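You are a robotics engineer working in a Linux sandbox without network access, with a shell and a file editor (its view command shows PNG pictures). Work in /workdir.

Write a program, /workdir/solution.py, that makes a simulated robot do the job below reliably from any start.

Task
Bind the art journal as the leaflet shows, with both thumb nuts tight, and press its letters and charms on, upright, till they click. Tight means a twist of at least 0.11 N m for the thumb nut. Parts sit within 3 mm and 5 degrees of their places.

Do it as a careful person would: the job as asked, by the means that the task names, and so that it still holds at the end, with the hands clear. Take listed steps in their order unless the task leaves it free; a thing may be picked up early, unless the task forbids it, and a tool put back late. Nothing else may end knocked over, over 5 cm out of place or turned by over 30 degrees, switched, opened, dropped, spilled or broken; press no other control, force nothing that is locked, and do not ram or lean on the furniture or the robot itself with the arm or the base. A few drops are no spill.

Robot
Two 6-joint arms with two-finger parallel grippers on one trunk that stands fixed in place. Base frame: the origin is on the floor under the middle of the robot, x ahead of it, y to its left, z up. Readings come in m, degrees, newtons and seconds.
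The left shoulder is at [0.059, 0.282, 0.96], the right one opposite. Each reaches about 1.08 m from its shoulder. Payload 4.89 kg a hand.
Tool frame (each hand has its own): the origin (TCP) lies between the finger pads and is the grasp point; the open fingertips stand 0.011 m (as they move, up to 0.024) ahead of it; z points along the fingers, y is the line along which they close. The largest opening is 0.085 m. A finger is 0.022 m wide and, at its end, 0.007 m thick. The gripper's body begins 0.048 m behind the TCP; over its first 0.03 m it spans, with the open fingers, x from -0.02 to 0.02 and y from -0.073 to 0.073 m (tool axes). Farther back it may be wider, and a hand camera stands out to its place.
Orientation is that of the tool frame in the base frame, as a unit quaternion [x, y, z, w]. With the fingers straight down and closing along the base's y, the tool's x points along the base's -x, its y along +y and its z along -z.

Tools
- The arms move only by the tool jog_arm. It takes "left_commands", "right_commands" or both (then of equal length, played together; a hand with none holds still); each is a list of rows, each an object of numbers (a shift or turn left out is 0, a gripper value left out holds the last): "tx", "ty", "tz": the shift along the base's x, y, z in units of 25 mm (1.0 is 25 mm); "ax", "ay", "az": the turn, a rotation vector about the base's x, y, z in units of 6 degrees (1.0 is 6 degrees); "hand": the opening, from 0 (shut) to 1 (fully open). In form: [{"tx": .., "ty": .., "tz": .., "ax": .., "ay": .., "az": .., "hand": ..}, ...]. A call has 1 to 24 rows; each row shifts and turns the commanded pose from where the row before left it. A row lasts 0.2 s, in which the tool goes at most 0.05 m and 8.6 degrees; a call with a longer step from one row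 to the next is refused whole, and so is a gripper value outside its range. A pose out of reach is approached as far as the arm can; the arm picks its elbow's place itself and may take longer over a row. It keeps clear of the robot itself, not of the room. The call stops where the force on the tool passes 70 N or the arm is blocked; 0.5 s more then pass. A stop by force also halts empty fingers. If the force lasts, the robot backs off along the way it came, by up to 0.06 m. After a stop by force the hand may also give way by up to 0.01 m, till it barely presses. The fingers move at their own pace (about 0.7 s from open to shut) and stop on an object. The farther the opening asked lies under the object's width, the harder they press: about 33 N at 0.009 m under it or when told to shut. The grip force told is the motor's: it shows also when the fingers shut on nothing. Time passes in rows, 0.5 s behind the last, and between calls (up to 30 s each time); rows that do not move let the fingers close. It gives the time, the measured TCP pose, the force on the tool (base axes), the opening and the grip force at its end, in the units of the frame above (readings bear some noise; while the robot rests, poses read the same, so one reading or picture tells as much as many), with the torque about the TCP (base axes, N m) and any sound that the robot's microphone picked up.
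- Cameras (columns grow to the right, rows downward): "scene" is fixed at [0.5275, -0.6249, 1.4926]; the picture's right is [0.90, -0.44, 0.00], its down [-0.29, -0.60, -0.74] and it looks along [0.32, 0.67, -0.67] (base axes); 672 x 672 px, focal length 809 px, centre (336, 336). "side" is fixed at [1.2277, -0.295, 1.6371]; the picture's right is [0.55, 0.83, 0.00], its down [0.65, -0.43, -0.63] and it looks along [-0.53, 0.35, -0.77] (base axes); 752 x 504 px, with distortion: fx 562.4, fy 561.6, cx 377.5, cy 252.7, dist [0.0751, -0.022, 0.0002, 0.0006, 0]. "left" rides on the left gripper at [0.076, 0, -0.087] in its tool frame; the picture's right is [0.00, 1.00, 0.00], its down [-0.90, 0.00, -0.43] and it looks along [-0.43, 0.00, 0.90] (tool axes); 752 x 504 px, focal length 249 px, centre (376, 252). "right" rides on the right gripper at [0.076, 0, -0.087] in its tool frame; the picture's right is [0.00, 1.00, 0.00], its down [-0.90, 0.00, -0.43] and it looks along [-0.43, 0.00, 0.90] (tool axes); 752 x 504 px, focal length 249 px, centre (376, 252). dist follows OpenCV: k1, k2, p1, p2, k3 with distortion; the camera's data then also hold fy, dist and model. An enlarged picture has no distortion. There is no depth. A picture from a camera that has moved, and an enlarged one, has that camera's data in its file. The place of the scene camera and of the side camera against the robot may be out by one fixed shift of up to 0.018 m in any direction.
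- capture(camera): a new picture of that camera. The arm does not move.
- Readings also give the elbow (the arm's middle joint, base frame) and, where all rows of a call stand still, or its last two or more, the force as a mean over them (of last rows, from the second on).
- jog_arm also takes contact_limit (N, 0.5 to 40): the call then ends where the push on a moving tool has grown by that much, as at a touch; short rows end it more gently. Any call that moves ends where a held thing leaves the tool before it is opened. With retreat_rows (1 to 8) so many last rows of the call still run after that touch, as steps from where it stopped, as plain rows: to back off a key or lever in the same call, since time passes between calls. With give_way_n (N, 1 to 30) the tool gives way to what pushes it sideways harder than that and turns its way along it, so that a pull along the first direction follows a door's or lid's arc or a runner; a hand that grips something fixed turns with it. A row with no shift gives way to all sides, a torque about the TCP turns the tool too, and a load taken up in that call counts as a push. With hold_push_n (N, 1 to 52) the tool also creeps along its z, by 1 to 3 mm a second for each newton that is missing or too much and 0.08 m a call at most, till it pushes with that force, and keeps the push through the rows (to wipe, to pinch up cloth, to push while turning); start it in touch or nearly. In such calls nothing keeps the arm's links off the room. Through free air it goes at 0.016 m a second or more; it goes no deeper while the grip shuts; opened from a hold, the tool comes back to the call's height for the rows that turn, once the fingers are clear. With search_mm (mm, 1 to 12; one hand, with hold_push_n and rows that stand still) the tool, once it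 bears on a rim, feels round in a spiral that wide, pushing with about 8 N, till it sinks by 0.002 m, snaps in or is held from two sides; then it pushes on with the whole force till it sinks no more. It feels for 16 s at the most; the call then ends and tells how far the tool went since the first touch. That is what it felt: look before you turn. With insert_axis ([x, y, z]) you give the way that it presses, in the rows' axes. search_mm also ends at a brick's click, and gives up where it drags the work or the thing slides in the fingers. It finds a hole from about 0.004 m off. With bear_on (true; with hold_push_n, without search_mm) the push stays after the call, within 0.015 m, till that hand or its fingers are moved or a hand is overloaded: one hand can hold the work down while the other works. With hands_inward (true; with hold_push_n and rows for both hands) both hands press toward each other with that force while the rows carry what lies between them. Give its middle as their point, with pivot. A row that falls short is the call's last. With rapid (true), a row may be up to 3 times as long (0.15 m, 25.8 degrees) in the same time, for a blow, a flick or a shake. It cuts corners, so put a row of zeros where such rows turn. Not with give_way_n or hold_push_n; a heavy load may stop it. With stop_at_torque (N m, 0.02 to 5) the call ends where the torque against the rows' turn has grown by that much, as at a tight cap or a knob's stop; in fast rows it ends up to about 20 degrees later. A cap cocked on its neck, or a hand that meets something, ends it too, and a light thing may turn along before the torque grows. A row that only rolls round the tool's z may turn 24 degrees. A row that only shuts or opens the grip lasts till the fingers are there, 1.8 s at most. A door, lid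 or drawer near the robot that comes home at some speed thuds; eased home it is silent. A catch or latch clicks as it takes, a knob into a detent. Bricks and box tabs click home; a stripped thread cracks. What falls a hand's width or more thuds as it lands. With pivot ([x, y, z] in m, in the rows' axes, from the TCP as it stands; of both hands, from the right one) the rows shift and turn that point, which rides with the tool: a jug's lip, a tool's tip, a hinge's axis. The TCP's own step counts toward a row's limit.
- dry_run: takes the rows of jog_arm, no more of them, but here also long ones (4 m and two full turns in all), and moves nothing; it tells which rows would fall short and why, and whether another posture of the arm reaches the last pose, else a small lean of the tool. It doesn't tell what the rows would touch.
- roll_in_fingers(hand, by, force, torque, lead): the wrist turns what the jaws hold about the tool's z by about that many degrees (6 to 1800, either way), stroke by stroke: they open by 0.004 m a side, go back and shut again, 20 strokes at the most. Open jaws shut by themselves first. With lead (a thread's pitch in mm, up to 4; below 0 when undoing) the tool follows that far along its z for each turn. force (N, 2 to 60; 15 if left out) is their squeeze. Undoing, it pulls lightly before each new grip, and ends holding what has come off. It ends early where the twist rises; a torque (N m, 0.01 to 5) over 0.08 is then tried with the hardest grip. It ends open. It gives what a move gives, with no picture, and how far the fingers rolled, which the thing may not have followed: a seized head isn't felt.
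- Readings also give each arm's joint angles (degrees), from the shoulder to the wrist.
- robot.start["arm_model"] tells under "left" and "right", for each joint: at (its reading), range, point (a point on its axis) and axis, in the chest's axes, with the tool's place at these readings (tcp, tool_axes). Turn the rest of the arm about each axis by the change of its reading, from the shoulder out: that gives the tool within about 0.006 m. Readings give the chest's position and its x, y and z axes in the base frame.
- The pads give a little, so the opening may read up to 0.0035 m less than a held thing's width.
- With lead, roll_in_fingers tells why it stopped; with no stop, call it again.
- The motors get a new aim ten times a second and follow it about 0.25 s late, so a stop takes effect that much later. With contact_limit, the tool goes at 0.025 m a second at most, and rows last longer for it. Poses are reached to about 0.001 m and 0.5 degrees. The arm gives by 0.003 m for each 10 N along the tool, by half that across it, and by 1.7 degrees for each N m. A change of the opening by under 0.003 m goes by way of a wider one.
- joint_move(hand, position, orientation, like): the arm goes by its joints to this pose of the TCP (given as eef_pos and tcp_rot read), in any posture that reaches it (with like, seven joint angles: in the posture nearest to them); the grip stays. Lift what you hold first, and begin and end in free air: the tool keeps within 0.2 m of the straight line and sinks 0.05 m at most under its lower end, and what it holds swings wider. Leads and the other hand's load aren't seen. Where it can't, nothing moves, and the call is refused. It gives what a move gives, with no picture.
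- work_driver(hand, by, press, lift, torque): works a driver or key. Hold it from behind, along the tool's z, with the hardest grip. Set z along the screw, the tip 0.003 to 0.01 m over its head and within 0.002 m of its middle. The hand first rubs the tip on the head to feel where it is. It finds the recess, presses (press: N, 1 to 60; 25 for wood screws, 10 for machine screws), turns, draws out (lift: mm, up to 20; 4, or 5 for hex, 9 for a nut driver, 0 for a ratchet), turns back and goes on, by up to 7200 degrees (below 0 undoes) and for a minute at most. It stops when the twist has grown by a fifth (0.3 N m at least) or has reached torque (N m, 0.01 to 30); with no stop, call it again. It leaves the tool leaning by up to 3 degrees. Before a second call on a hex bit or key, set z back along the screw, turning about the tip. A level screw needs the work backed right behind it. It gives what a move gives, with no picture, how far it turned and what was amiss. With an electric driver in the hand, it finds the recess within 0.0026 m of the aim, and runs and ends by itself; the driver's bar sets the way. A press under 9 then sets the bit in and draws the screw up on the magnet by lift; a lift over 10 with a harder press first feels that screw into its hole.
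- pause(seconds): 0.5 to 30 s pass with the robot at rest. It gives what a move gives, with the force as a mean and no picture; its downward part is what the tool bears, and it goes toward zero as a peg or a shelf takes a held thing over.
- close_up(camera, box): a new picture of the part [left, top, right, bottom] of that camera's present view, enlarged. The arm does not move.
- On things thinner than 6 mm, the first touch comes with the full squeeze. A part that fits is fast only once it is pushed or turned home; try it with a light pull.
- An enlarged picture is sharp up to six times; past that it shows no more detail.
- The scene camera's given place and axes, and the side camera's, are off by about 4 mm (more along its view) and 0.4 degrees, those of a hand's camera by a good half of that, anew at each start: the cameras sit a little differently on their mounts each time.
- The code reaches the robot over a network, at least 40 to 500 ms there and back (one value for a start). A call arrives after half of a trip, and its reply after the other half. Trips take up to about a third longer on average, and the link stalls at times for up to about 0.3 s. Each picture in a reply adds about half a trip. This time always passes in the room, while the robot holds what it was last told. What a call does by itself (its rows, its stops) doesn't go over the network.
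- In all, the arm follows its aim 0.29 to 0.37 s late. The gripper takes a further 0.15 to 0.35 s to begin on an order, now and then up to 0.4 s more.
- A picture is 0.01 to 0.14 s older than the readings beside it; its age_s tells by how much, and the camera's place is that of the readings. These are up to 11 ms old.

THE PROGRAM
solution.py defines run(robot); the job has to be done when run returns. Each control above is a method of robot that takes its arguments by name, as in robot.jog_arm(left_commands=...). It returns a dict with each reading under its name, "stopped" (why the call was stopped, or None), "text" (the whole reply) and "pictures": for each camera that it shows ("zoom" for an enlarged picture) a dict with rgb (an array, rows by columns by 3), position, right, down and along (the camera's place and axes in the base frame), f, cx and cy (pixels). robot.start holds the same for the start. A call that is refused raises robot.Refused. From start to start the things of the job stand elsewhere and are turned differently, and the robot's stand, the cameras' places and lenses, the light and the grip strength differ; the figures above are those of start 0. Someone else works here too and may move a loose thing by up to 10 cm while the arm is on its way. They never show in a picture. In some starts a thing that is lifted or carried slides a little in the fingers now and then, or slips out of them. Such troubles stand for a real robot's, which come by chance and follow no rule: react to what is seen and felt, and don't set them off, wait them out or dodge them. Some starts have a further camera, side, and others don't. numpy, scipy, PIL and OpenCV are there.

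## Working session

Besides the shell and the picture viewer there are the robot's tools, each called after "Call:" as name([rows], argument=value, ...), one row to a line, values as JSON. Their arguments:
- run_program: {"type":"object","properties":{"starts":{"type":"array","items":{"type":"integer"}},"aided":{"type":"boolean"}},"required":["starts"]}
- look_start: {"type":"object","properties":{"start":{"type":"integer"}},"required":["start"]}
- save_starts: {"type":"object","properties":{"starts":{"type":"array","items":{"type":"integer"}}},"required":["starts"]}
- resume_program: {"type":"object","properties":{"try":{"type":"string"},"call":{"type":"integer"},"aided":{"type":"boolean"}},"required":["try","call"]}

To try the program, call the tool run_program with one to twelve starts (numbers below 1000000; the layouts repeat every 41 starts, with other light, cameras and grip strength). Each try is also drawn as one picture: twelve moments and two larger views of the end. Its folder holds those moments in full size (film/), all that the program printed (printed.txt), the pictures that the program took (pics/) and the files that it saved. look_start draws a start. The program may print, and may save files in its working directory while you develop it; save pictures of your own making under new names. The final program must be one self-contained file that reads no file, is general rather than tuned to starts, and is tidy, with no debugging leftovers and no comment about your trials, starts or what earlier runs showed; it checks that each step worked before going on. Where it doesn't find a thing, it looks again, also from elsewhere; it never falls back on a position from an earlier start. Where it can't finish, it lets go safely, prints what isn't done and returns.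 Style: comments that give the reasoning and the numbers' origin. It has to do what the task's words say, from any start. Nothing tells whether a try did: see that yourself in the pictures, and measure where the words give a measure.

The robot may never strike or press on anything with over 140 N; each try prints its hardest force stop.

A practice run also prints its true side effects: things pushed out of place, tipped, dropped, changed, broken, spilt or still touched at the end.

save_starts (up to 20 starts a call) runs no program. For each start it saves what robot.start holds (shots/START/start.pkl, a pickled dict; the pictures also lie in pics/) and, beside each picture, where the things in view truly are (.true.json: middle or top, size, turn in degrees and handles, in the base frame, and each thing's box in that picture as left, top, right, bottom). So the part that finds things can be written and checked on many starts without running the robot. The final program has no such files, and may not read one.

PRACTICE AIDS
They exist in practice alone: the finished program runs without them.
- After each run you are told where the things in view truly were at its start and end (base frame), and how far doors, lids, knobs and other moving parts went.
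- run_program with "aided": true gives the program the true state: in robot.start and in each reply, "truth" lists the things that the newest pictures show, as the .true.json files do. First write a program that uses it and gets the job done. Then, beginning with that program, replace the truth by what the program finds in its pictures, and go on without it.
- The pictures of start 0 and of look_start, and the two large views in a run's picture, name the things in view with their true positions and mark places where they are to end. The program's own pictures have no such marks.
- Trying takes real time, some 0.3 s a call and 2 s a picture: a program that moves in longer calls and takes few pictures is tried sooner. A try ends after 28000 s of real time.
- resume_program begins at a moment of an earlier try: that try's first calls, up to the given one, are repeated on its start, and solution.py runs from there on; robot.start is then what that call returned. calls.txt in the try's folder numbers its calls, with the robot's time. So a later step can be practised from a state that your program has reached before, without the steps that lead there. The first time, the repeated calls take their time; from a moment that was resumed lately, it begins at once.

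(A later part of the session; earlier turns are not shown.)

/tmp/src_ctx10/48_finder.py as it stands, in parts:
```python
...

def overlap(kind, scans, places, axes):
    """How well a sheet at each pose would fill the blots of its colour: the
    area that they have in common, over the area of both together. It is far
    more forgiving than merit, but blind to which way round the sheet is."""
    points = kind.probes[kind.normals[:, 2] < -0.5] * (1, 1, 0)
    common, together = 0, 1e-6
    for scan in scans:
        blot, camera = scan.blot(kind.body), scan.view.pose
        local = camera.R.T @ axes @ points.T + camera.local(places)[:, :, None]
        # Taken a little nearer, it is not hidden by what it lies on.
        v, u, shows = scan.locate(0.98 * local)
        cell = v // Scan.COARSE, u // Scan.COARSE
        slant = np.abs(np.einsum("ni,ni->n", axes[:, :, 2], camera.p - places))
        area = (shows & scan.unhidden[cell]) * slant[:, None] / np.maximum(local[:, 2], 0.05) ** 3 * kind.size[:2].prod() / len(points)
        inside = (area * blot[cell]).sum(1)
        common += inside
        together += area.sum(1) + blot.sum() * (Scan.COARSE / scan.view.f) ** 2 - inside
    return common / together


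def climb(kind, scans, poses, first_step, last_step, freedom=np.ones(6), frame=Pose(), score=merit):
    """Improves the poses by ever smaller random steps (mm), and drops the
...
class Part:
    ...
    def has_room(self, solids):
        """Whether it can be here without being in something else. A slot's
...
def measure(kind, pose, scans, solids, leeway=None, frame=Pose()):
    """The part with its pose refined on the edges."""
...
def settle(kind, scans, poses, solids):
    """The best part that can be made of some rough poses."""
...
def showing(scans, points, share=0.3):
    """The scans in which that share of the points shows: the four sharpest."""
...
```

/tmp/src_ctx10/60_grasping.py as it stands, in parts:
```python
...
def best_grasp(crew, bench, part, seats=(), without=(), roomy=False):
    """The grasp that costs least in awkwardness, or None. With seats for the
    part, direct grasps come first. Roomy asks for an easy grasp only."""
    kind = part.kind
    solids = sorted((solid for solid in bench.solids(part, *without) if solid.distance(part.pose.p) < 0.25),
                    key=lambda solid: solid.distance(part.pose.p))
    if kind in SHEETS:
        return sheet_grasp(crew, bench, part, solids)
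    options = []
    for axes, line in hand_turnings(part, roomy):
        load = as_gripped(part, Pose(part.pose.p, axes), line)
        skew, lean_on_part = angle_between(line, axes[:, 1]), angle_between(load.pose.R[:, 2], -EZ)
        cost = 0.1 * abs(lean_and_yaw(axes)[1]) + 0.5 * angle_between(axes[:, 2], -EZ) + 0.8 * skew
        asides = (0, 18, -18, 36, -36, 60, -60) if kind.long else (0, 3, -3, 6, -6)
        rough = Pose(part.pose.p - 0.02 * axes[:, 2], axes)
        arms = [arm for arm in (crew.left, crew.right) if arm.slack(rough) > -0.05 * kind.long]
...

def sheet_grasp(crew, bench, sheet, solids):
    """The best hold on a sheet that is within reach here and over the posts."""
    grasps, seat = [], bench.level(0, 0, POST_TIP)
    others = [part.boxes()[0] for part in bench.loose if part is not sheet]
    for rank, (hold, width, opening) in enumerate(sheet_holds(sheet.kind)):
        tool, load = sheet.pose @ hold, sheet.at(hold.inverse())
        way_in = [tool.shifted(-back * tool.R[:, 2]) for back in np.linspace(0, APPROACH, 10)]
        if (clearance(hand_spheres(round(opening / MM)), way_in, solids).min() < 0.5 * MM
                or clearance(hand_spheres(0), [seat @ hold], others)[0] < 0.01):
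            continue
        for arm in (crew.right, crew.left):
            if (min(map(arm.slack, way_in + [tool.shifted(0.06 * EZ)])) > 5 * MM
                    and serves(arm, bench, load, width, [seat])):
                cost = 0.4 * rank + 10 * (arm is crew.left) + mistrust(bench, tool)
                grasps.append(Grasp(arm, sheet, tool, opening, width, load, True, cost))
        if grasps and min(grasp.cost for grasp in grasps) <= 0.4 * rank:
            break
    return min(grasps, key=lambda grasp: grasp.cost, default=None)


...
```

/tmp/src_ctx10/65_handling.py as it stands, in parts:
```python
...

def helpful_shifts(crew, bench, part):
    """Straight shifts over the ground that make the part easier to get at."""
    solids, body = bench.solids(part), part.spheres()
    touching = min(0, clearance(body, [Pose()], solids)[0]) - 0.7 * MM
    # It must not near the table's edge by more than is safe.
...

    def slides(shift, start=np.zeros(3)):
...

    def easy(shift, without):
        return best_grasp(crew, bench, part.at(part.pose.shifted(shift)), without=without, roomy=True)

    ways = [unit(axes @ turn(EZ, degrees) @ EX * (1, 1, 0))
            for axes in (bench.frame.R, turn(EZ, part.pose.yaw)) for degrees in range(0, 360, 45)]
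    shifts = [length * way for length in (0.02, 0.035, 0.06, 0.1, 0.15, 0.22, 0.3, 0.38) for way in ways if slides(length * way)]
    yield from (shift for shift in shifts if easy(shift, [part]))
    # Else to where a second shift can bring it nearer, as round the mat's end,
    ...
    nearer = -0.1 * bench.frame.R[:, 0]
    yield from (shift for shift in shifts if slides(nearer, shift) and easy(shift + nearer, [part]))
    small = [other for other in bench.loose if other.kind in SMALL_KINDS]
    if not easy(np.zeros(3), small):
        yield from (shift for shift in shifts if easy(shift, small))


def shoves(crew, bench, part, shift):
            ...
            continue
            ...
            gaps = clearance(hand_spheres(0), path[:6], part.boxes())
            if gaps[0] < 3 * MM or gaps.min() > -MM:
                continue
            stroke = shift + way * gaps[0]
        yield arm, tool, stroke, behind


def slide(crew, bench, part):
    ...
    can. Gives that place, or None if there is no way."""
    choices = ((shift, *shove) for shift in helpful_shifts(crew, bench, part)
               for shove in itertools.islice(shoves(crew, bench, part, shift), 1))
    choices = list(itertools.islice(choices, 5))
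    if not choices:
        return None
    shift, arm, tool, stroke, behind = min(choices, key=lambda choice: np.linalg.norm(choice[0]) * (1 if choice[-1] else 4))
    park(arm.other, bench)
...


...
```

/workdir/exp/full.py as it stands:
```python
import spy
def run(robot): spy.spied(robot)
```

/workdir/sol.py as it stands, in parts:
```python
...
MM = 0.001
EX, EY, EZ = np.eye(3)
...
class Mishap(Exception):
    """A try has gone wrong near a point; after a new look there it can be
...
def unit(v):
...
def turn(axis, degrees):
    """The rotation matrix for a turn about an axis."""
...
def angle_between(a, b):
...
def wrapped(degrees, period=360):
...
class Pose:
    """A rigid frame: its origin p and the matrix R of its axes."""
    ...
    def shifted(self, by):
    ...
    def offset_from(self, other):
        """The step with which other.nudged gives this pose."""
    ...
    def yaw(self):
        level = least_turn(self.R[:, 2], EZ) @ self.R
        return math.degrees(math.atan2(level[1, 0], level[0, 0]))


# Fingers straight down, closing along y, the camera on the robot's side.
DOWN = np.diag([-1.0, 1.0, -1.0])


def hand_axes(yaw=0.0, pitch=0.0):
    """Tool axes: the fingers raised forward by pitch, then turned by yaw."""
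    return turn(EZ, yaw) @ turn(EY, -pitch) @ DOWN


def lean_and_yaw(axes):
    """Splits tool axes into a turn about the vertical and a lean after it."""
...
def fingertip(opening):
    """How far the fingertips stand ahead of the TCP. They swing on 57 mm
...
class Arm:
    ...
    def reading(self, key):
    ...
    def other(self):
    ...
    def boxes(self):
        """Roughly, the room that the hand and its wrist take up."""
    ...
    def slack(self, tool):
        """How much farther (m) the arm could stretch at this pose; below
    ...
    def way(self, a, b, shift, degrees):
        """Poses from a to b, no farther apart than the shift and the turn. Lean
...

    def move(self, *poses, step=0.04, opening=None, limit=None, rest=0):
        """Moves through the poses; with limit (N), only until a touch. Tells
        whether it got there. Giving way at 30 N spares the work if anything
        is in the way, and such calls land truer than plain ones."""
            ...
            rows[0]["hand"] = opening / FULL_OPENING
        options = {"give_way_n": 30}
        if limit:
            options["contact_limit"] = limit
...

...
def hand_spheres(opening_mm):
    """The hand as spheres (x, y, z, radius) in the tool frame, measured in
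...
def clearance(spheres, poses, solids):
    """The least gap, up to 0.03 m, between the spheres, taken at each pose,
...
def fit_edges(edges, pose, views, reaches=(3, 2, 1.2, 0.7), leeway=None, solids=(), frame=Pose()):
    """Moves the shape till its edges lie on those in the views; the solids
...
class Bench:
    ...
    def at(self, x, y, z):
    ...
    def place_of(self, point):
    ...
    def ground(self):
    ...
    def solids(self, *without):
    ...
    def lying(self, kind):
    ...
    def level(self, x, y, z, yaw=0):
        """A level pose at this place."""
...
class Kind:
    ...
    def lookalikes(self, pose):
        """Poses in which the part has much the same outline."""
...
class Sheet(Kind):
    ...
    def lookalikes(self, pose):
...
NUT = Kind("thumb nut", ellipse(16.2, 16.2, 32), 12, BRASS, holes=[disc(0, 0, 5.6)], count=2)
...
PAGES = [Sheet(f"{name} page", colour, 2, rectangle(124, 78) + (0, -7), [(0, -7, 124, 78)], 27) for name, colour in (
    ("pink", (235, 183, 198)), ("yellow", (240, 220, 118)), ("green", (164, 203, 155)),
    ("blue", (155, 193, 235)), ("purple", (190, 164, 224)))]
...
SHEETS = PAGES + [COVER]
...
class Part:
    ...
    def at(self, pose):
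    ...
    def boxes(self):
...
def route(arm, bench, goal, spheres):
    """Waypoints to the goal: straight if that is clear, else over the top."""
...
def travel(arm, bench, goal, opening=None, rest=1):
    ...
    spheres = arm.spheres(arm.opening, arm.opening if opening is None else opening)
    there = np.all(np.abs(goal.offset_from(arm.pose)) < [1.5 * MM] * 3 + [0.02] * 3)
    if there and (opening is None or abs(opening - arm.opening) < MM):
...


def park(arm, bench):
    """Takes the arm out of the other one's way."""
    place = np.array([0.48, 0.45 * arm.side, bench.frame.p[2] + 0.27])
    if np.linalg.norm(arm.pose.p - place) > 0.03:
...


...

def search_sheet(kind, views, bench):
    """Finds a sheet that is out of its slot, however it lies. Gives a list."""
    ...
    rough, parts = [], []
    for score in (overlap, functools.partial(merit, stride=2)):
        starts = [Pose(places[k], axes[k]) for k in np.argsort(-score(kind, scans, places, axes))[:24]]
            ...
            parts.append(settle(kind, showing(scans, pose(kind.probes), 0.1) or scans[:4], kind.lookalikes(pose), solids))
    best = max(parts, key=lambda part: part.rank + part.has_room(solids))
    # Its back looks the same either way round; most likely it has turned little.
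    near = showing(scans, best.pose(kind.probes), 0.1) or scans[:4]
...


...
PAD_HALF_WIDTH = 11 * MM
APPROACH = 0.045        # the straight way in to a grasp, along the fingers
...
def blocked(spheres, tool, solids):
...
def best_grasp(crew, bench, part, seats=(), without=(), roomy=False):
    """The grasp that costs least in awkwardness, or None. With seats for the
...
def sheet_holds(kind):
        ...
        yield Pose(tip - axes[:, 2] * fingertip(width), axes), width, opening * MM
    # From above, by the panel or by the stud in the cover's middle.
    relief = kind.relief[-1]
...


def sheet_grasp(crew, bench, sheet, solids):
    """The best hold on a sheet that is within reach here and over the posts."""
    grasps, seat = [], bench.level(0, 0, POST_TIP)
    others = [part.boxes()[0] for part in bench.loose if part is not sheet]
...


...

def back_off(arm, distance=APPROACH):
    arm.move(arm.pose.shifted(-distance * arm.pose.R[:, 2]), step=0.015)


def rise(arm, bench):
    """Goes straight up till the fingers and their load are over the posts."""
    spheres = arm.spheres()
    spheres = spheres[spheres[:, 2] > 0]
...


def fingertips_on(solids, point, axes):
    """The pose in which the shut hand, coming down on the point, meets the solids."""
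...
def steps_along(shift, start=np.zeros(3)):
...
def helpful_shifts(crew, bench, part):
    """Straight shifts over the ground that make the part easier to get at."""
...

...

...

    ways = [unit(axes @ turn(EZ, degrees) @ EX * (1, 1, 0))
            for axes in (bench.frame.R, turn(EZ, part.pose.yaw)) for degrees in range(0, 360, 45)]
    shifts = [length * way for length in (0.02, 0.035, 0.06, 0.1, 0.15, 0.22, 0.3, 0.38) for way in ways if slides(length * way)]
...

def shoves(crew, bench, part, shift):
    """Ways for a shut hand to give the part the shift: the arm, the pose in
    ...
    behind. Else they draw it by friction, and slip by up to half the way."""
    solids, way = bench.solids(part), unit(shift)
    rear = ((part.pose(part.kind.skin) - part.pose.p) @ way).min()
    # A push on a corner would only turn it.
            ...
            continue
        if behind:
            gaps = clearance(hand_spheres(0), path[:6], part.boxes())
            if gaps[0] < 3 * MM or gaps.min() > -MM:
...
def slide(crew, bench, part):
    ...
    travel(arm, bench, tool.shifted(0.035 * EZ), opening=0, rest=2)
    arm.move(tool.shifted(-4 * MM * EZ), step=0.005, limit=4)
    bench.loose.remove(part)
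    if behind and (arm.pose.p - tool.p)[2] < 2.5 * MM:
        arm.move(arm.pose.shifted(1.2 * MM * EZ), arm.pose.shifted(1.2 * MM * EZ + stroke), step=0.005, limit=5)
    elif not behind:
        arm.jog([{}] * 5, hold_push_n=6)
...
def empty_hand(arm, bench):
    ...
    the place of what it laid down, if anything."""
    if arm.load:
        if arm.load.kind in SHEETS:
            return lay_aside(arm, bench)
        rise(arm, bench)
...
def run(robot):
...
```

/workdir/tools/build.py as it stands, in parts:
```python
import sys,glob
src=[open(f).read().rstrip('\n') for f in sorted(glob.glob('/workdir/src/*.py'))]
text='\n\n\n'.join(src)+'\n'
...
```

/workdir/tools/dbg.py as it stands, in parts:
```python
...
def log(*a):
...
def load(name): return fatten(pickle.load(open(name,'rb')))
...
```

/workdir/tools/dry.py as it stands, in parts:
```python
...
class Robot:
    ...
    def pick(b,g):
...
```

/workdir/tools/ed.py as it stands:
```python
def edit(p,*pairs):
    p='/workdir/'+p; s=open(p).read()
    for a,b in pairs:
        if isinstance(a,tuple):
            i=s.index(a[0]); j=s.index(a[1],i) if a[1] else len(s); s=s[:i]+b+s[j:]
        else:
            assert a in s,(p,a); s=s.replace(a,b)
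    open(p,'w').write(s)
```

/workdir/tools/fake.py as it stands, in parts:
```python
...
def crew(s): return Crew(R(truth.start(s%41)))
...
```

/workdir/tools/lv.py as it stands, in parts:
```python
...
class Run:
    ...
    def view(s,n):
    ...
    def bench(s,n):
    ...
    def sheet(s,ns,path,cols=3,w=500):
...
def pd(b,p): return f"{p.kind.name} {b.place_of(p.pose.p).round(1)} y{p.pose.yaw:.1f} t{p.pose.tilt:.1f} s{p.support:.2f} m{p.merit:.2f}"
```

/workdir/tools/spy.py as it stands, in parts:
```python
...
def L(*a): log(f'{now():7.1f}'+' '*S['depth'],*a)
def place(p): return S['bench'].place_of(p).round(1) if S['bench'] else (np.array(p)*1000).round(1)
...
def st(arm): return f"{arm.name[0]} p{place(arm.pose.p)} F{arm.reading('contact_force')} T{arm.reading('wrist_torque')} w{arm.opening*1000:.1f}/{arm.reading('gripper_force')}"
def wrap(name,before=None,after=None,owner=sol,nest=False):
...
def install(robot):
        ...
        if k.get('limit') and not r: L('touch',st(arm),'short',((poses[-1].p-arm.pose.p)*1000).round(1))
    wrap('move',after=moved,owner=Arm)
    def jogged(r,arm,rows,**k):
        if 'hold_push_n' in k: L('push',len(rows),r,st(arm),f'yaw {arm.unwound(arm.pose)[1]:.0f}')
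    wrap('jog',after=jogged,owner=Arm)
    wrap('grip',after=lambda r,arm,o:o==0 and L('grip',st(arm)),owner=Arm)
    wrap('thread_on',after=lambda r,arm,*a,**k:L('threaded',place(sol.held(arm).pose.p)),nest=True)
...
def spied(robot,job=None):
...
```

```bash
cd /workdir; python3 - <<'EOF'
import sys; sys.path.insert(0,'tools')
from ed import edit
edit('src/48_finder.py',
('''def overlap(kind, scans, places, axes):''','''def overlap(kind, scans, places, axes, cells=(20, 15)):'''),
('''    points = kind.probes[kind.normals[:, 2] < -0.5] * (1, 1, 0)
''','''    points = (np.array([(x, y, 0) for x, y in np.ndindex(cells)]) + 0.5) / (*cells, 1) * kind.size - kind.size / 2
'''))
import glob
f=[p for p in glob.glob('src/*.py') if 'def search_sheet' in open(p).read()][0]
edit(f,(('''    for score in (overlap, functools.partial(merit''','''    best = max(parts, key=lambda part: part.rank + part.has_room(solids))
    # Its back'''),
'''    for quick, score in ((functools.partial(overlap, cells=(7, 5)), overlap), (functools.partial(merit, stride=2),) * 2):
        starts = [Pose(places[k], axes[k]) for k in np.argsort(-quick(kind, scans, places, axes))[:24]]
        rough += climb(kind, scans, starts, 25, 3, score=score)
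    for number, pose in enumerate(rough):
        near = showing(scans, pose(kind.probes), 0.1) or scans[:4]
        # A plain back tells little by its colour, so its outline leads the way.
        outlined = fit_edges(kind.edges, pose, [scan.view for scan in near], (9, 7, 5, 4, 3), None, solids).pose
        parts += [measure(kind, alike, near, solids) for alike in kind.lookalikes(outlined)]
        if all(np.linalg.norm(pose.p - other.p) > 6 * MM for other in rough[:number]):
            parts.append(settle(kind, near, kind.lookalikes(pose), solids))
'''))
EOF
python3 tools/build.py exp/full.py; sed -i 's/^CASES=\[/CASES=[("024_start11","pink page",[n,n+1,n+2]) for n in (28,31,34,37,40,43,54)]+[/' tools/sh.py; (OMP_NUM_THREADS=1 python3 tools/sh.py 0 1 2 3 4 5 6 7 8 9 | cut -c1-130 > /tmp/o1 &  OMP_NUM_THREADS=1 python3 tools/sh.py 10 11 12 13 14 15 16 17 18 19 | cut -c1-130 > /tmp/o2; wait); cat /tmp/o1 /tmp/o2
```

```text
start11 3 7.3s ['pink page [  19.  -108.    27.9] y-6.1 t152.0 s0.80 m0.49 err -1.0'] 
start11 3 8.3s ['pink page [  16.7 -107.9   27.3] y-3.1 t152.0 s0.78 m0.45 err -1.0'] 
start11 3 8.3s ['pink page [  15.7 -108.3   26.2] y-1.6 t152.5 s0.79 m0.44 err -1.0'] 
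start11 3 7.2s ['pink page [  15.6 -107.9   25.5] y-0.0 t152.3 s0.77 m0.43 err -1.0'] 
start11 3 7.2s ['pink page [  14.6 -108.2   26.3] y-0.4 t152.2 s0.80 m0.47 err -1.0'] 
start11 3 8.1s [] 
start11 3 3.7s [] 
start25 3 6.2s ['front cover [-39.5   3.   77.3] y-2.6 t11.8 s0.90 m0.67 err 2.8'] 
start25 8 11.7s [] ([-40.0, 1.9, 79.8], -93.0, 12)
start25 2 3.3s [] ([-40.0, 1.9, 79.8], -93.0, 12)
start36 3 4.9s ['pink page [-1.5 -0.3 35.1] y-1.0 t0.2 s0.75 m0.50 err -1.0'] 
start130 3 8.7s [] 
start130 8 10.0s ['yellow page [ -33.2 -138.2   51. ] y1.9 t70.1 s0.81 m0.38 err -1.0'] 
start130 2 4.0s ['yellow page [ -33.3 -138.    51.4] y1.8 t70.3 s0.77 m0.43 err -1.0'] 
start131 3 7.4s ['pink page [ -53.5 -116.8   45.9] y-7.9 t56.9 s0.76 m0.50 err -1.0'] 
start131 3 6.5s ['pink page [ -50.8 -108.1   25.6] y-0.0 t27.1 s0.72 m0.45 err -1.0'] 
start136 3 5.6s ['pink page [-59.6 -37.1  38.4] y13.2 t1.8 s0.77 m0.56 err -1.0'] 
start19 3 4.7s ['green page [ -53.3 -159.5   53.9] y0.1 t90.4 s0.67 m0.33 err -1.0'] 
start129 3 0.7s [] 
start129 2 0.4s [] 
```

```bash
cd /workdir; python3 - <<'EOF'
import sys; sys.path[:0]=['.','tools']
import lv, cv2, numpy as np
a=lv.Run('024_start11'); b=lv.Run('022_start130')
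a.sheet([54,55,56],'/tmp/a.png',3,400); b.sheet([28,29,30],'/tmp/b.png',3,400)
cv2.imwrite('/tmp/a.png',np.vstack([cv2.imread('/tmp/a.png'),cv2.imread('/tmp/b.png')]))
EOF
```

```text
(no output)
```

View /tmp/a.png

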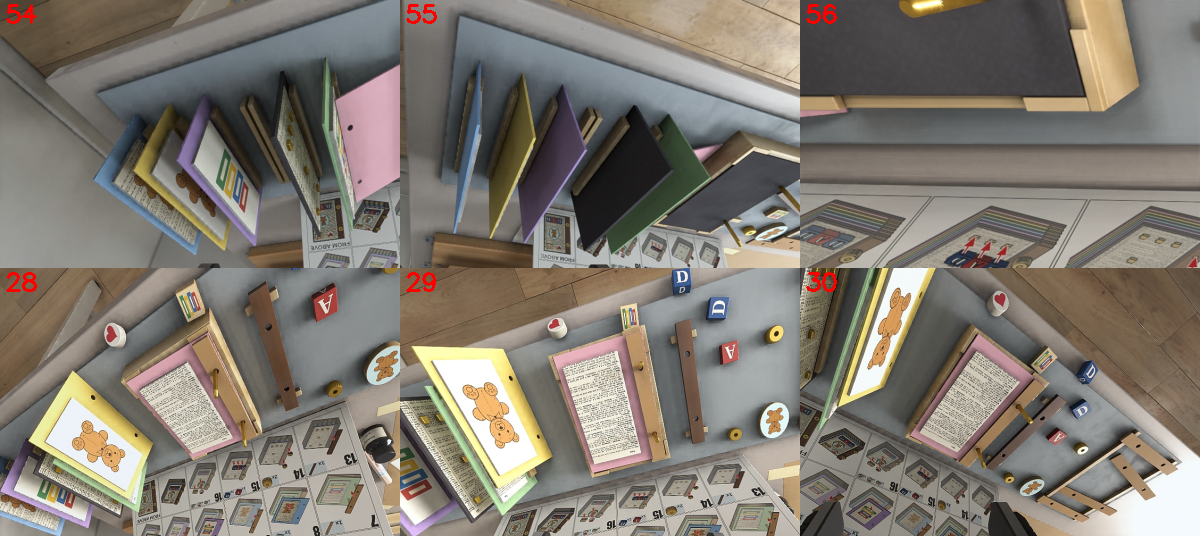

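```bash
cd /workdir; cat > /tmp/e2.py <<'EOF'
import sys; sys.path.insert(0,'tools')
from ed import edit
edit('src/10_core.py',('''        return math.degrees(math.atan2(level[1, 0], level[0, 0]))
''','''        return math.degrees(math.atan2(level[1, 0], level[0, 0]))

    @property
    def heading(self):
        """The direction of its x axis seen from above; of its y axis if x is steep."""
        axis = self.R[:, int(abs(self.R[2, 0]) > 0.7)]
        return math.degrees(math.atan2(axis[1], axis[0]))

    def is_near(self, other, shift, degrees):
        offset = self.offset_from(other)
        return np.abs(offset[:3]).max() < shift and np.abs(offset[3:]).max() < math.radians(degrees)
'''))
edit('src/20_arm.py',
('step=0.04, opening=None, limit=None, rest=0):','step=0.04, opening=None, limit=None, rest=0, yielding=True):'),
('''        whether it got there. Giving way''','''        whether nothing stopped it. Giving way'''),
('''        options = {"give_way_n": 30}
''','''        options = {"give_way_n": 30} if yielding else {}
'''))
edit('src/50_motion.py',(('''    there = np.all(np.abs(goal.offset_from''','''

def park('''),'''    if arm.pose.is_near(goal, 1.5 * MM, 1.2) and (opening is None or abs(opening - arm.opening) < MM):
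        return
    # A call that gives way ends, without saying so, at a row that the arm
    # falls short of. Plain rows go on, but land less truly.
    for yielding in (True, False, True):
        if not arm.move(*route(arm, bench, goal, spheres), opening=opening, rest=rest, yielding=yielding):
            raise Mishap(f"the {arm.name} arm was stopped on its way", arm.pose.p)
        if yielding and arm.pose.is_near(goal, 7 * MM, 4):
            return
    raise Mishap(f"the {arm.name} arm does not get to where it is sent", goal.p)
'''))
edit('src/60_grasping.py',(('''    # From above, by the panel or by the stud''','''

def sheet_grasp('''),'''    # From above, a page by the raised part of its panel: it is 68 mm wide, with
    # its middle 10.6 mm off the page's. The cover's studs give the pads no hold.
    width = 68 * MM
    for lean, yaw, x in itertools.product((0, 10, 20, 30), (0, 180), (0, -35)) if panel else ():
        axes = turn(EY, -lean) @ hand_axes(yaw)
        tip = np.array([x * MM, -10.6 * MM, kind.size[2] / 2 + 0.4 * MM + PAD_HALF_WIDTH * math.sin(math.radians(lean))])
        yield Pose(tip - axes[:, 2] * fingertip(width), axes), width, width + 12 * MM
'''))
edit('src/65_handling.py',
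(('''def back_off(''','''

def rise('''),'''def back_off(arm, distance=APPROACH):
    """Draws the hand back along its fingers, short of the arm's full stretch."""
    goals = [arm.pose.shifted(-back * arm.pose.R[:, 2]) for back in np.linspace(distance, distance / 2, 4)]
    arm.move(next((goal for goal in goals if arm.slack(goal) > 2 * MM), goals[-1]), step=0.015)
'''),
('turn(EZ, part.pose.yaw)) for degrees in range(0, 360, 45)]','turn(EZ, part.pose.heading)) for degrees in range(0, 360, 45)]'),
(('''    solids, way = bench.solids(part), unit(shift)
    rear =''','''        if behind:
            gaps'''),'''    solids, way, sheet = bench.solids(part), unit(shift), part.kind in SHEETS
    skin = part.pose(part.kind.skin) - part.pose.p
    along, across = skin @ way, skin @ np.cross(EZ, way)
    # A push on a corner would only turn it.
    askew = 0 if part.kind.round else abs(wrapped(math.degrees(math.atan2(way[1], way[0])) - part.pose.heading, 90))
    for behind, aside, lean, yaw, arm in itertools.product(
            (True, False) if askew < (20 if sheet else 6) else (False,),
            np.array([0, 4, -4, 8, -8]) * MM * (3 if sheet else 1),
            range(0, 41, 10), (0, 180, 90, 270), (crew.left, crew.right)):
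        # The fingertips need go only a little deeper than the edge that they push.
        met = np.abs(across - aside) < 7 * MM
        rear = along[met].min()
        depth = skin[met & (along < rear + 3 * MM), 2].min() - 7 * MM if behind else -0.015
        point = part.pose.p + way * (rear - 0.016) * behind + np.cross(EZ, way) * aside + depth * EZ
        axes = turn(np.cross(EZ, unit(arm.shoulder - point)), lean) @ hand_axes(part.pose.heading + yaw)
        if arm.slack(Pose(point - axes[:, 2] * fingertip(0), axes)) < 0:
            continue
        tool, stroke = fingertips_on(bench.ground() if behind else part.boxes(), point, axes), shift
        path = [tool.shifted(step.p + 1.2 * MM * EZ) for step in steps_along(shift + 0.016 * way)]
        if (blocked(hand_spheres(0), path[0], solids) or min(map(arm.slack, path)) < 6 * MM
                or clearance(hand_spheres(0), path, solids).min() < MM):
            continue
'''),
('''    arm.move(tool.shifted(-4 * MM * EZ), step=0.005, limit=4)
    bench.loose.remove(part)
    if behind and (arm.pose.p - tool.p)[2] < 2.5 * MM:
        arm.move(arm.pose.shifted(1.2 * MM * EZ), arm.pose.shifted(1.2 * MM * EZ + stroke), step=0.005, limit=5)
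''','''    in_the_air = arm.move(tool.shifted(-4 * MM * EZ), step=0.005, limit=4)
    bench.loose.remove(part)
    if behind and (arm.pose.p - tool.p)[2] < 2.5 * MM:
        start = (tool if in_the_air else arm.pose).shifted(1.2 * MM * EZ)
        arm.move(start, start.shifted(stroke), step=0.005, limit=5)
'''))
edit('src/80_job.py',('''    if arm.load:
        if arm.load.kind in SHEETS:''','''    if arm.load:
        park(arm.other, bench)
        if arm.load.kind in SHEETS:'''))
EOF
python3 /tmp/e2.py; python3 tools/build.py exp/full.py; cat > /tmp/t2.py <<'EOF'
import sys,time; sys.path[:0]=['.','tools']
from sol import *
import lv, fake, sol
def show(name,n,start,kind,pick=lambda p:True):
    r=lv.Run(name); b=r.bench(n); c=fake.crew(start); part=[p for p in b.lying(kind) if pick(b.place_of(p.pose.p))][0]; print(name,n,lv.pd(b,part),b.stack_top)
    t=time.time(); k=0
    for sh in helpful_shifts(c,b,part):
        s=next(shoves(c,b,part,sh),None)
        print('  ',(sh*1000).round(), s and (s[0].name,b.place_of(s[1].p).round(),round(lean_and_yaw(s[1].R)[1]),round(angle_between(s[1].R[:,2],-EZ)),(s[2]*1000).round(),s[3]),round(time.time()-t))
        k+=1
        if k>=5: break
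if sys.argv[1]=='a':
    show('024_start5',36,5,NUT,lambda p:p[0]>50)
else:
    r=lv.Run('024_start11'); b=r.bench(31); b.loose=[p for p in b.loose if p.kind is not PAGES[0]]
    b.loose+=search_sheet(PAGES[0],[r.view(n) for n in (28,29,30)],b); lv.Run.bench=lambda s,n:b
    show('024_start11',31,11,PAGES[0])
EOF
(OMP_NUM_THREADS=1 timeout 300 python3 /tmp/t2.py a >/tmp/o1 2>&1 & OMP_NUM_THREADS=1 timeout 300 python3 /tmp/t2.py b > /tmp/o2 2>&1; wait); cat /tmp/o1 /tmp/o2; cat tools/build.py; sed -n 1,12p tools/dbg.py
```

```text
024_start5 36 thumb nut [91.4 47.1  5.4] y40.4 t0.0 s0.52 m0.53 34.0
   [14. 14. -0.] None 4
   [-0. 20.  0.] None 7
   [ 14. -14.  -0.] None 10
   [15. 13.  0.] None 12
   [ 2. 20.  0.] None 15
024_start11 31 pink page [  19.  -108.    27.9] y-6.1 t152.0 s0.80 m0.49 34.0
   [-20.   0.   0.] ('left', array([  19., -108.,   59.]), 90, 0, array([-20.,   0.,   0.]), False) 4
   [-20.  -0.   0.] ('left', array([  19., -108.,   59.]), 90, 0, array([-20.,  -0.,   0.]), False) 6
   [-35.   0.   0.] ('left', array([  19., -108.,   59.]), 90, 0, array([-35.,   0.,   0.]), False) 7
   [-35.  -0.   0.] ('left', array([  19., -108.,   59.]), 90, 0, array([-35.,  -0.,   0.]), False) 8
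   [-60.   0.   0.] ('left', array([  19., -108.,   59.]), 90, 0, array([-60.,   0.,   0.]), False) 10
import sys,glob
src=[open(f).read().rstrip('\n') for f in sorted(glob.glob('/workdir/src/*.py'))]
text='\n\n\n'.join(src)+'\n'
open('/workdir/sol.py','w').write(text)
if len(sys.argv)>1:
    text="import sys; sys.path.insert(0,'/workdir'); sys.path.insert(0,'/workdir/tools')\nfrom sol import *\nfrom dbg import *\n"+open(sys.argv[1]).read()
open('/workdir/solution.py','w').write(text)
import pickle,numpy as np,cv2,time,os
np.set_printoptions(suppress=True,linewidth=200,precision=2)
def log(*a):
    with open('log.txt','a') as f: print(*a,file=f)
def state(arm,tag=''):
    r=arm.crew.readings
    log(tag,'t',r['time_s'],'p',arm.pose.p*1000,'F',arm.reading('contact_force'),'T',arm.reading('wrist_torque'),'w',arm.opening,arm.reading('gripper_force'),(r['stopped'] or '')[:90],{k:v for k,v in r.items() if not k.startswith(('left','right','chest','time','text','stopped','pictures','truth'))})
def save(name,o): pickle.dump(o,open(name,'wb'))
def load(name): return fatten(pickle.load(open(name,'rb')))
def fatten(o):
    if isinstance(o,dict): [fatten(v) for v in o.values()]
    elif isinstance(o,(list,tuple)): [fatten(v) for v in o]
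```

```bash
cd /workdir; cat > /tmp/t3.py <<'EOF'
import sys,time,pickle; sys.path[:0]=['.','tools']
from sol import *
import lv, fake, sol
def why(c,b,part,shift,asides,yaws,arm):
    solids, way = b.solids(part), unit(shift)
    skin = part.pose(part.kind.skin) - part.pose.p
    along, across = skin @ way, skin @ np.cross(EZ, way)
    for aside,lean,yaw in itertools.product(asides,(0,10,15,20,30),yaws):
        met = np.abs(across - aside*MM) < 7 * MM; rear = along[met].min()
        depth = skin[met & (along < rear + 3 * MM), 2].min() - 7 * MM
        point = part.pose.p + way * (rear - 0.016) + np.cross(EZ, way) * aside*MM + depth * EZ
        axes = turn(np.cross(EZ, unit(arm.shoulder - point)), lean) @ hand_axes(yaw)
        tool=fingertips_on(b.ground(),point,axes); path = [tool.shifted(step.p + 1.2 * MM * EZ) for step in steps_along(shift + 0.016 * way)]
        cl=sorted((clearance(hand_spheres(0),path,[s]).min(),s.name) for s in solids)[:3]
        g=clearance(hand_spheres(0), path[:6], part.boxes())
        print(aside,lean,yaw,b.place_of(tool.p).round(),'slack',round(min(map(arm.slack,path))*1000),[(round(x*1000,1),n[:5]) for x,n in cl if x<.003],'gaps',(g[[0,-1]]*1000).round(1))
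r=lv.Run('024_start5'); b=r.bench(36); c=fake.crew(5); part=[p for p in b.lying(NUT) if b.place_of(p.pose.p)[0]>50][0]
why(c,b,part,.035*EY,(-8,),(0,90),c.left)
r=lv.Run('024_start11'); b=r.bench(31); b.loose=[p for p in b.loose if p.kind is not PAGES[0]]; c=fake.crew(11)
part=search_sheet(PAGES[0],[r.view(n) for n in (28,29,30)],b)[0]; b.loose.append(part)
why(c,b,part,-.02*EX,(0,),(0,90),c.left)
EOF
OMP_NUM_THREADS=1 python3 /tmp/t3.py
```

```text
-8 0 0 [99. 23. 24.] slack -56 [(np.float64(-16.4), 'leafl'), (np.float64(1.3), 'mat')] gaps [ 2.6 -8.9]
-8 0 90 [99. 23. 24.] slack -56 [(np.float64(-18.7), 'leafl'), (np.float64(-1.7), 'post'), (np.float64(1.3), 'mat')] gaps [ 4.9 -7.1]
-8 10 0 [96. 25. 26.] slack -9 [(np.float64(1.2), 'mat')] gaps [ 1.8 -9.5]
-8 10 90 [96. 25. 26.] slack -9 [(np.float64(-6.9), 'post'), (np.float64(-2.3), 'leafl'), (np.float64(1.3), 'mat')] gaps [ 4.6 -7.6]
-8 15 0 [94. 26. 27.] slack 13 [(np.float64(1.4), 'mat'), (np.float64(1.8), 'jig')] gaps [ 1.5 -9.1]
-8 15 90 [94. 26. 26.] slack 13 [(np.float64(-7.1), 'post'), (np.float64(-0.7), 'jig'), (np.float64(0.7), 'stack')] gaps [ 4.3 -7.8]
-8 20 0 [92. 26. 27.] slack 33 [(np.float64(-2.2), 'post'), (np.float64(-0.4), 'jig'), (np.float64(0.7), 'stack')] gaps [ 1.2 -8.8]
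-8 20 90 [92. 26. 26.] slack 34 [(np.float64(-8.9), 'post'), (np.float64(-2.7), 'jig'), (np.float64(-1.7), 'stack')] gaps [ 4.  -7.9]
-8 30 0 [88. 28. 27.] slack 70 [(np.float64(-17.9), 'post'), (np.float64(-4.9), 'post'), (np.float64(-3.7), 'stack')] gaps [ 0.8 -8.4]
-8 30 90 [88. 28. 26.] slack 70 [(np.float64(-21.4), 'post'), (np.float64(-6.2), 'jig'), (np.float64(-5.8), 'stack')] gaps [ 3.2 -7.9]
0 0 0 [ 110. -108.   38.] slack 9 [(np.float64(-22.8), 'leafl'), (np.float64(-5.6), 'green'), (np.float64(-1.4), 'green')] gaps [ 5.1 -4.5]
0 0 90 [ 110. -108.   38.] slack 9 [(np.float64(-25.1), 'leafl')] gaps [ 2.5 -4.4]
0 10 0 [ 106. -106.   38.] slack 57 [(np.float64(-3.3), 'green'), (np.float64(-2.9), 'green'), (np.float64(-2.8), 'leafl')] gaps [ 3.1 -4.8]
0 10 90 [ 106. -106.   38.] slack 57 [(np.float64(-9.7), 'leafl')] gaps [ 0.4 -5.2]
0 15 0 [ 105. -105.   38.] slack 79 [(np.float64(-1.5), 'green'), (np.float64(0.2), 'green'), (np.float64(1.3), 'leafl')] gaps [ 1.9 -4.5]
0 15 90 [ 105. -105.   38.] slack 79 [(np.float64(-2.0), 'leafl')] gaps [-0.6 -5.5]
0 20 0 [ 103. -104.   37.] slack 101 [(np.float64(0.7), 'green'), (np.float64(1.6), 'leafl')] gaps [ 0.6 -4.4]
0 20 90 [ 103. -104.   37.] slack 101 [] gaps [-1.5 -5.8]
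0 30 0 [  99. -102.   35.] slack 138 [(np.float64(2.3), 'leafl')] gaps [-1.8 -5.2]
0 30 90 [  99. -102.   35.] slack 138 [] gaps [-2.9 -5.4]
```

```bash
cd /workdir; cat > /tmp/e3.py <<'EOF'
import sys; sys.path.insert(0,'tools')
from ed import edit
edit('src/65_handling.py',
(('''    for behind, aside, lean, yaw, arm in itertools.product(''','''        axes = turn(np.cross(EZ, unit(arm.shoulder - point)), lean) @ hand_axes(part.pose.heading'''),
'''    for behind, aside, lean, yaw, arm in itertools.product(
            (0.016, 0.019, 0) if askew < (20 if sheet else 6) else (0,),
            np.array([0, 4, -4, 8, -8]) * MM * (3 if sheet else 1),
            (0, 10, 15, 20, 30, 40), (0, 180, 90, 270), (crew.left, crew.right)):
        # The fingertips need go only a little deeper than the edge that they push.
        met = np.abs(across - aside) < 7 * MM
        rear = along[met].min()
        depth = skin[met & (along < rear + 3 * MM), 2].mean() - (4 if sheet else 12) * MM if behind else -0.015
        point = part.pose.p + way * (rear - behind if behind else 0) + np.cross(EZ, way) * aside + depth * EZ
'''),
('steps_along(shift + 0.016 * way)]','steps_along(shift + 0.008 * way)]'),
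('if gaps[0] < 3 * MM or gaps.min() > -MM:','if gaps[0] < 2 * MM or gaps.min() > -MM:'),
('''        yield arm, tool, stroke, behind
''','''        yield arm, tool, stroke, behind > 0
'''),
(('''    choices = ((shift, *shove) for shift in helpful_shifts''','''    if not choices:'''),
'''    choices, barred = [], []
    for shift in helpful_shifts(crew, bench, part, barred):
        shove = next(shoves(crew, bench, part, shift), None)
        if shove is None:
            barred.append(unit(shift))
        else:
            choices.append((shift, *shove))
        if len(choices) == 5:
            break
'''),
('''def helpful_shifts(crew, bench, part):
    """Straight shifts over the ground that make the part easier to get at."""''','''def helpful_shifts(crew, bench, part, barred):
    """Straight shifts over the ground that make the part easier to get at, the
    shortest first. The barred directions, a list that may grow, are left out."""'''),
('''        return best_grasp(crew, bench, part.at(part.pose.shifted(shift)), without=without, roomy=True)
''','''        return best_grasp(crew, bench, part.at(part.pose.shifted(shift)), without=without, roomy=True)

    def open_shifts():
        return (shift for shift in shifts if all(angle_between(shift, way) > 1 for way in barred))
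'''),
('yield from (shift for shift in shifts if easy(shift, [part]))','yield from (shift for shift in open_shifts() if easy(shift, [part]))'),
('yield from (shift for shift in shifts if slides(nearer','yield from (shift for shift in open_shifts() if slides(nearer'),
('yield from (shift for shift in shifts if easy(shift, small))','yield from (shift for shift in open_shifts() if easy(shift, small))'))
EOF
python3 /tmp/e3.py; python3 tools/build.py exp/full.py; sed -i 's/helpful_shifts(c,b,part):/helpful_shifts(c,b,part,bar):/; s/t=time.time(); k=0/t=time.time(); k=0; bar=[]/; s/        k+=1/        k+=s is not None\n        if s is None: bar.append(unit(sh))/' /tmp/t2.py; (OMP_NUM_THREADS=1 timeout 300 python3 /tmp/t2.py a >/tmp/o1 2>&1 & OMP_NUM_THREADS=1 timeout 300 python3 /tmp/t2.py b > /tmp/o2 2>&1; wait); cat /tmp/o1 /tmp/o2
```

```text
024_start5 36 thumb nut [91.4 47.1  5.4] y40.4 t0.0 s0.52 m0.53 34.0
   [14. 14. -0.] None 7
   [-0. 20.  0.] ('left', array([94., 49., 38.]), 40, 15, array([-0., 20.,  0.]), False) 11
   [ 14. -14.  -0.] None 17
   [15. 13.  0.] None 22
   [ 2. 20.  0.] ('left', array([94., 49., 38.]), 40, 15, array([ 2., 20.,  0.]), False) 27
   [ 13. -15.   0.] None 32
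   [-0. 35.  0.] ('left', array([94., 49., 38.]), 40, 15, array([-0., 35.,  0.]), False) 36
   [ 3. 35.  0.] ('left', array([94., 49., 38.]), 40, 15, array([ 3., 35.,  0.]), False) 41
   [-0. 60.  0.] ('left', array([94., 49., 38.]), 40, 15, array([-0., 60.,  0.]), False) 46
024_start11 31 pink page [  19.  -108.    27.9] y-6.1 t152.0 s0.80 m0.49 34.0
   [-20.   0.   0.] ('left', array([ 105., -105.,   45.]), 0, 15, array([-23.,   0.,   0.]), True) 3
   [-20.  -0.   0.] ('left', array([ 105., -105.,   45.]), 0, 15, array([-23.,  -0.,   0.]), True) 3
   [-35.   0.   0.] ('left', array([ 105., -105.,   45.]), 0, 15, array([-38.,   0.,   0.]), True) 3
   [-35.  -0.   0.] ('left', array([ 105., -105.,   45.]), 0, 15, array([-38.,  -0.,   0.]), True) 3
   [-60.   0.   0.] ('left', array([ 105., -105.,   45.]), 0, 15, array([-63.,   0.,   0.]), True) 3
```

```bash
cd /workdir; cat > /tmp/e4.py <<'EOF'
import sys; sys.path.insert(0,'tools')
from ed import edit
edit('src/65_handling.py',
('''    # A push on a corner would only turn it.
    askew = 0 if part.kind.round else abs(wrapped(math.degrees(math.atan2(way[1], way[0])) - part.pose.heading, 90))
''','''    course = math.degrees(math.atan2(way[1], way[0]))
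    heading = wrapped(course, 90) if part.kind.round else part.pose.heading
    # A push on a corner would only turn it.
    askew = abs(wrapped(course - heading, 90))
'''),
('hand_axes(part.pose.heading + yaw)','hand_axes(heading + yaw)'),
('''    ways = [unit(axes @ turn(EZ, degrees) @ EX * (1, 1, 0))
            for axes in (bench.frame.R, turn(EZ, part.pose.heading)) for degrees in range(0, 360, 45)]
''','''    headings = [bench.frame.yaw]
    if not part.kind.round and abs(wrapped(part.pose.heading - bench.frame.yaw, 45)) > 1.5:
        headings.append(part.pose.heading)
    ways = [turn(EZ, heading + degrees) @ EX for heading in headings for degrees in range(0, 360, 45)]
'''))
edit('src/60_grasping.py',
('return sheet_grasp(crew, bench, part, solids)','return sheet_grasp(crew, bench, part, solids, 4 * MM if roomy else 0.5 * MM)'),
('def sheet_grasp(crew, bench, sheet, solids):','def sheet_grasp(crew, bench, sheet, solids, margin):'),
('''        if (clearance(hand_spheres(round(opening / MM)), way_in, solids).min() < 0.5 * MM
''','''        if (clearance(hand_spheres(round(opening / MM)), way_in, solids).min() < margin
'''))
edit('tools/build.py',('''if len(sys.argv)>1:''','''if sys.argv[1:]==['embed']:
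    mods={'sol':text,'dbg':"import numpy as np\\nnp.set_printoptions(suppress=True,linewidth=200,precision=2)\\ndef log(*a):\\n    with open('log.txt','a') as f: print(*a,file=f)\\n",'spy':open('/workdir/tools/spy.py').read()}
    text="import sys,types\\nSOURCES="+repr(mods)+"\\nfor name,code in SOURCES.items():\\n    m=sys.modules[name]=types.ModuleType(name); exec(compile(code,name+'.py','exec'),m.__dict__)\\ndef run(robot): sys.modules['spy'].spied(robot)\\n"
elif len(sys.argv)>1:'''))
edit('tools/spy.py',("    wrap('move',after=moved,owner=Arm)","""    wrap('move',after=moved,owner=Arm)
    def short(r,arm,*poses,**k):
        if r and not arm.pose.is_near(poses[-1],.005,3): L('FELL SHORT',st(arm),place(poses[-1].p),arm.reading('joint angles'),arm.crew.readings['text'][:160].replace('\\n',' '))
    wrap('move',after=short,owner=Arm)"""))
EOF
python3 /tmp/e4.py; python3 tools/build.py embed; (OMP_NUM_THREADS=1 timeout 300 python3 /tmp/t2.py a >/tmp/o1 2>&1 & OMP_NUM_THREADS=1 timeout 300 python3 /tmp/t2.py b > /tmp/o2 2>&1; wait); cat /tmp/o1 /tmp/o2;  (OMP_NUM_THREADS=1 timeout 400 python3 tools/dry.py 3 12 2>&1 | grep " K \|Error\|Stopped" >/tmp/o1 & OMP_NUM_THREADS=1 timeout 400 python3 tools/dry.py 11 18 2>&1 | grep " K \|Error\|Stopped" > /tmp/o2; wait); cut -c1-300 /tmp/o1 /tmp/o2; python3 -c "import solution; print('ok')"
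```

```text
024_start5 36 thumb nut [91.4 47.1  5.4] y40.4 t0.0 s0.52 m0.53 34.0
   [14. 14.  0.] None 6
   [-0. 20.  0.] ('left', array([94., 23., 27.]), 0, 15, array([-0., 24.,  0.]), True) 9
   [ 14. -14.   0.] None 14
   [-0. 35.  0.] ('left', array([94., 23., 27.]), 0, 15, array([-0., 39.,  0.]), True) 17
   [-0. 60.  0.] ('left', array([94., 23., 27.]), 0, 15, array([-0., 64.,  0.]), True) 20
   [ -0. 100.   0.] ('left', array([94., 23., 27.]), 0, 15, array([ -0., 104.,   0.]), True) 23
   [ -0. 150.   0.] ('left', array([94., 23., 27.]), 0, 15, array([ -0., 154.,   0.]), True) 26
024_start11 31 pink page [  19.  -108.    27.9] y-6.1 t152.0 s0.80 m0.49 34.0
   [-35.   0.   0.] ('left', array([ 105., -105.,   45.]), 0, 15, array([-38.,   0.,   0.]), True) 2
   [-60.   0.   0.] ('left', array([ 105., -105.,   45.]), 0, 15, array([-63.,   0.,   0.]), True) 2
   [-100.    0.    0.] ('left', array([ 105., -105.,   45.]), 0, 15, array([-103.,    0.,    0.]), True) 2
   [20. -0.  0.] ('left', array([ -72., -108.,   50.]), 90, 0, array([23., -0.,  0.]), True) 2
   [-20.   0.   0.] ('left', array([ 105., -105.,   45.]), 0, 15, array([-23.,   0.,   0.]), True) 2
3 K [ 0.76 -0.04] sim 744 calls 329 real 44 ['push spacer strip [-114.  409.   -7.]', 'restage spine bar'] [] 0
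12 K [0.76 0.06] sim 742 calls 334 real 47 ['drag spacer strip None', 'restage letter A', 'drag spacer strip None', 'restage thumb nut', 'push spacer strip [-109.  368.   -1.]', 'restage spacer strip'] [] 0
11 K [0.76 0.11] sim 714 calls 321 real 42 ['drag spacer strip [138. 317.  -3.]', 'restage spine bar'] [] 0
18 K [0.91 0.01] sim 908 calls 389 real 63 ['restage letter D', 'push spacer strip [168. 514.  -2.]', 'push spacer strip [ 69. 533.  -7.]', 'nut lean 20 span 100', 'restage letter D', 'restage heart charm'] [] 0
ok
```

```bash
cd /workdir; cat > /tmp/e5.py <<'EOF'
import sys; sys.path.insert(0,'tools')
from ed import edit
edit('src/65_handling.py',
('''the
    shortest first. The barred directions, a list that may grow, are left out."""''','''each
    with the detour (m) that it stands for. The barred directions, a list that
    may grow, are left out."""'''),
('yield from (shift for shift in open_shifts() if easy(shift, [part]))','yield from ((shift, 0) for shift in open_shifts() if easy(shift, [part]))'),
('yield from (shift for shift in open_shifts() if slides(nearer','yield from ((shift, 0.15) for shift in open_shifts() if slides(nearer'),
('yield from (shift for shift in open_shifts() if easy(shift, small))','yield from ((shift, 0.15) for shift in open_shifts() if easy(shift, small))'),
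('for shift in helpful_shifts(crew, bench, part, barred):','for shift, detour in helpful_shifts(crew, bench, part, barred):'),
('choices.append((shift, *shove))','choices.append((detour + np.linalg.norm(shift) * (1 if shove[-1] else 4), shift, *shove))'),
('''    shift, arm, tool, stroke, behind = min(choices, key=lambda choice: np.linalg.norm(choice[0]) * (1 if choice[-1] else 4))''',
'''    _, shift, arm, tool, stroke, behind = min(choices, key=lambda choice: choice[0])'''))
EOF
python3 /tmp/e5.py; python3 tools/build.py embed; (OMP_NUM_THREADS=1 timeout 400 python3 tools/dry.py 18 2>&1 | grep " K \|Error\|Stopped" >/tmp/o1 & OMP_NUM_THREADS=1 timeout 400 python3 tools/dry.py 11 2>&1 | grep " K \|Error\|Stopped" > /tmp/o2; wait); cut -c1-300 /tmp/o1 /tmp/o2; cp -r src /tmp/src_waveB
```

```text
18 K [0.91 0.01] sim 908 calls 389 real 59 ['restage letter D', 'push spacer strip [168. 514.  -2.]', 'push spacer strip [ 69. 533.  -7.]', 'nut lean 20 span 100', 'restage letter D', 'restage heart charm'] [] 0
11 K [0.76 0.11] sim 714 calls 321 real 40 ['drag spacer strip [138. 317.  -3.]', 'restage spine bar'] [] 0
```

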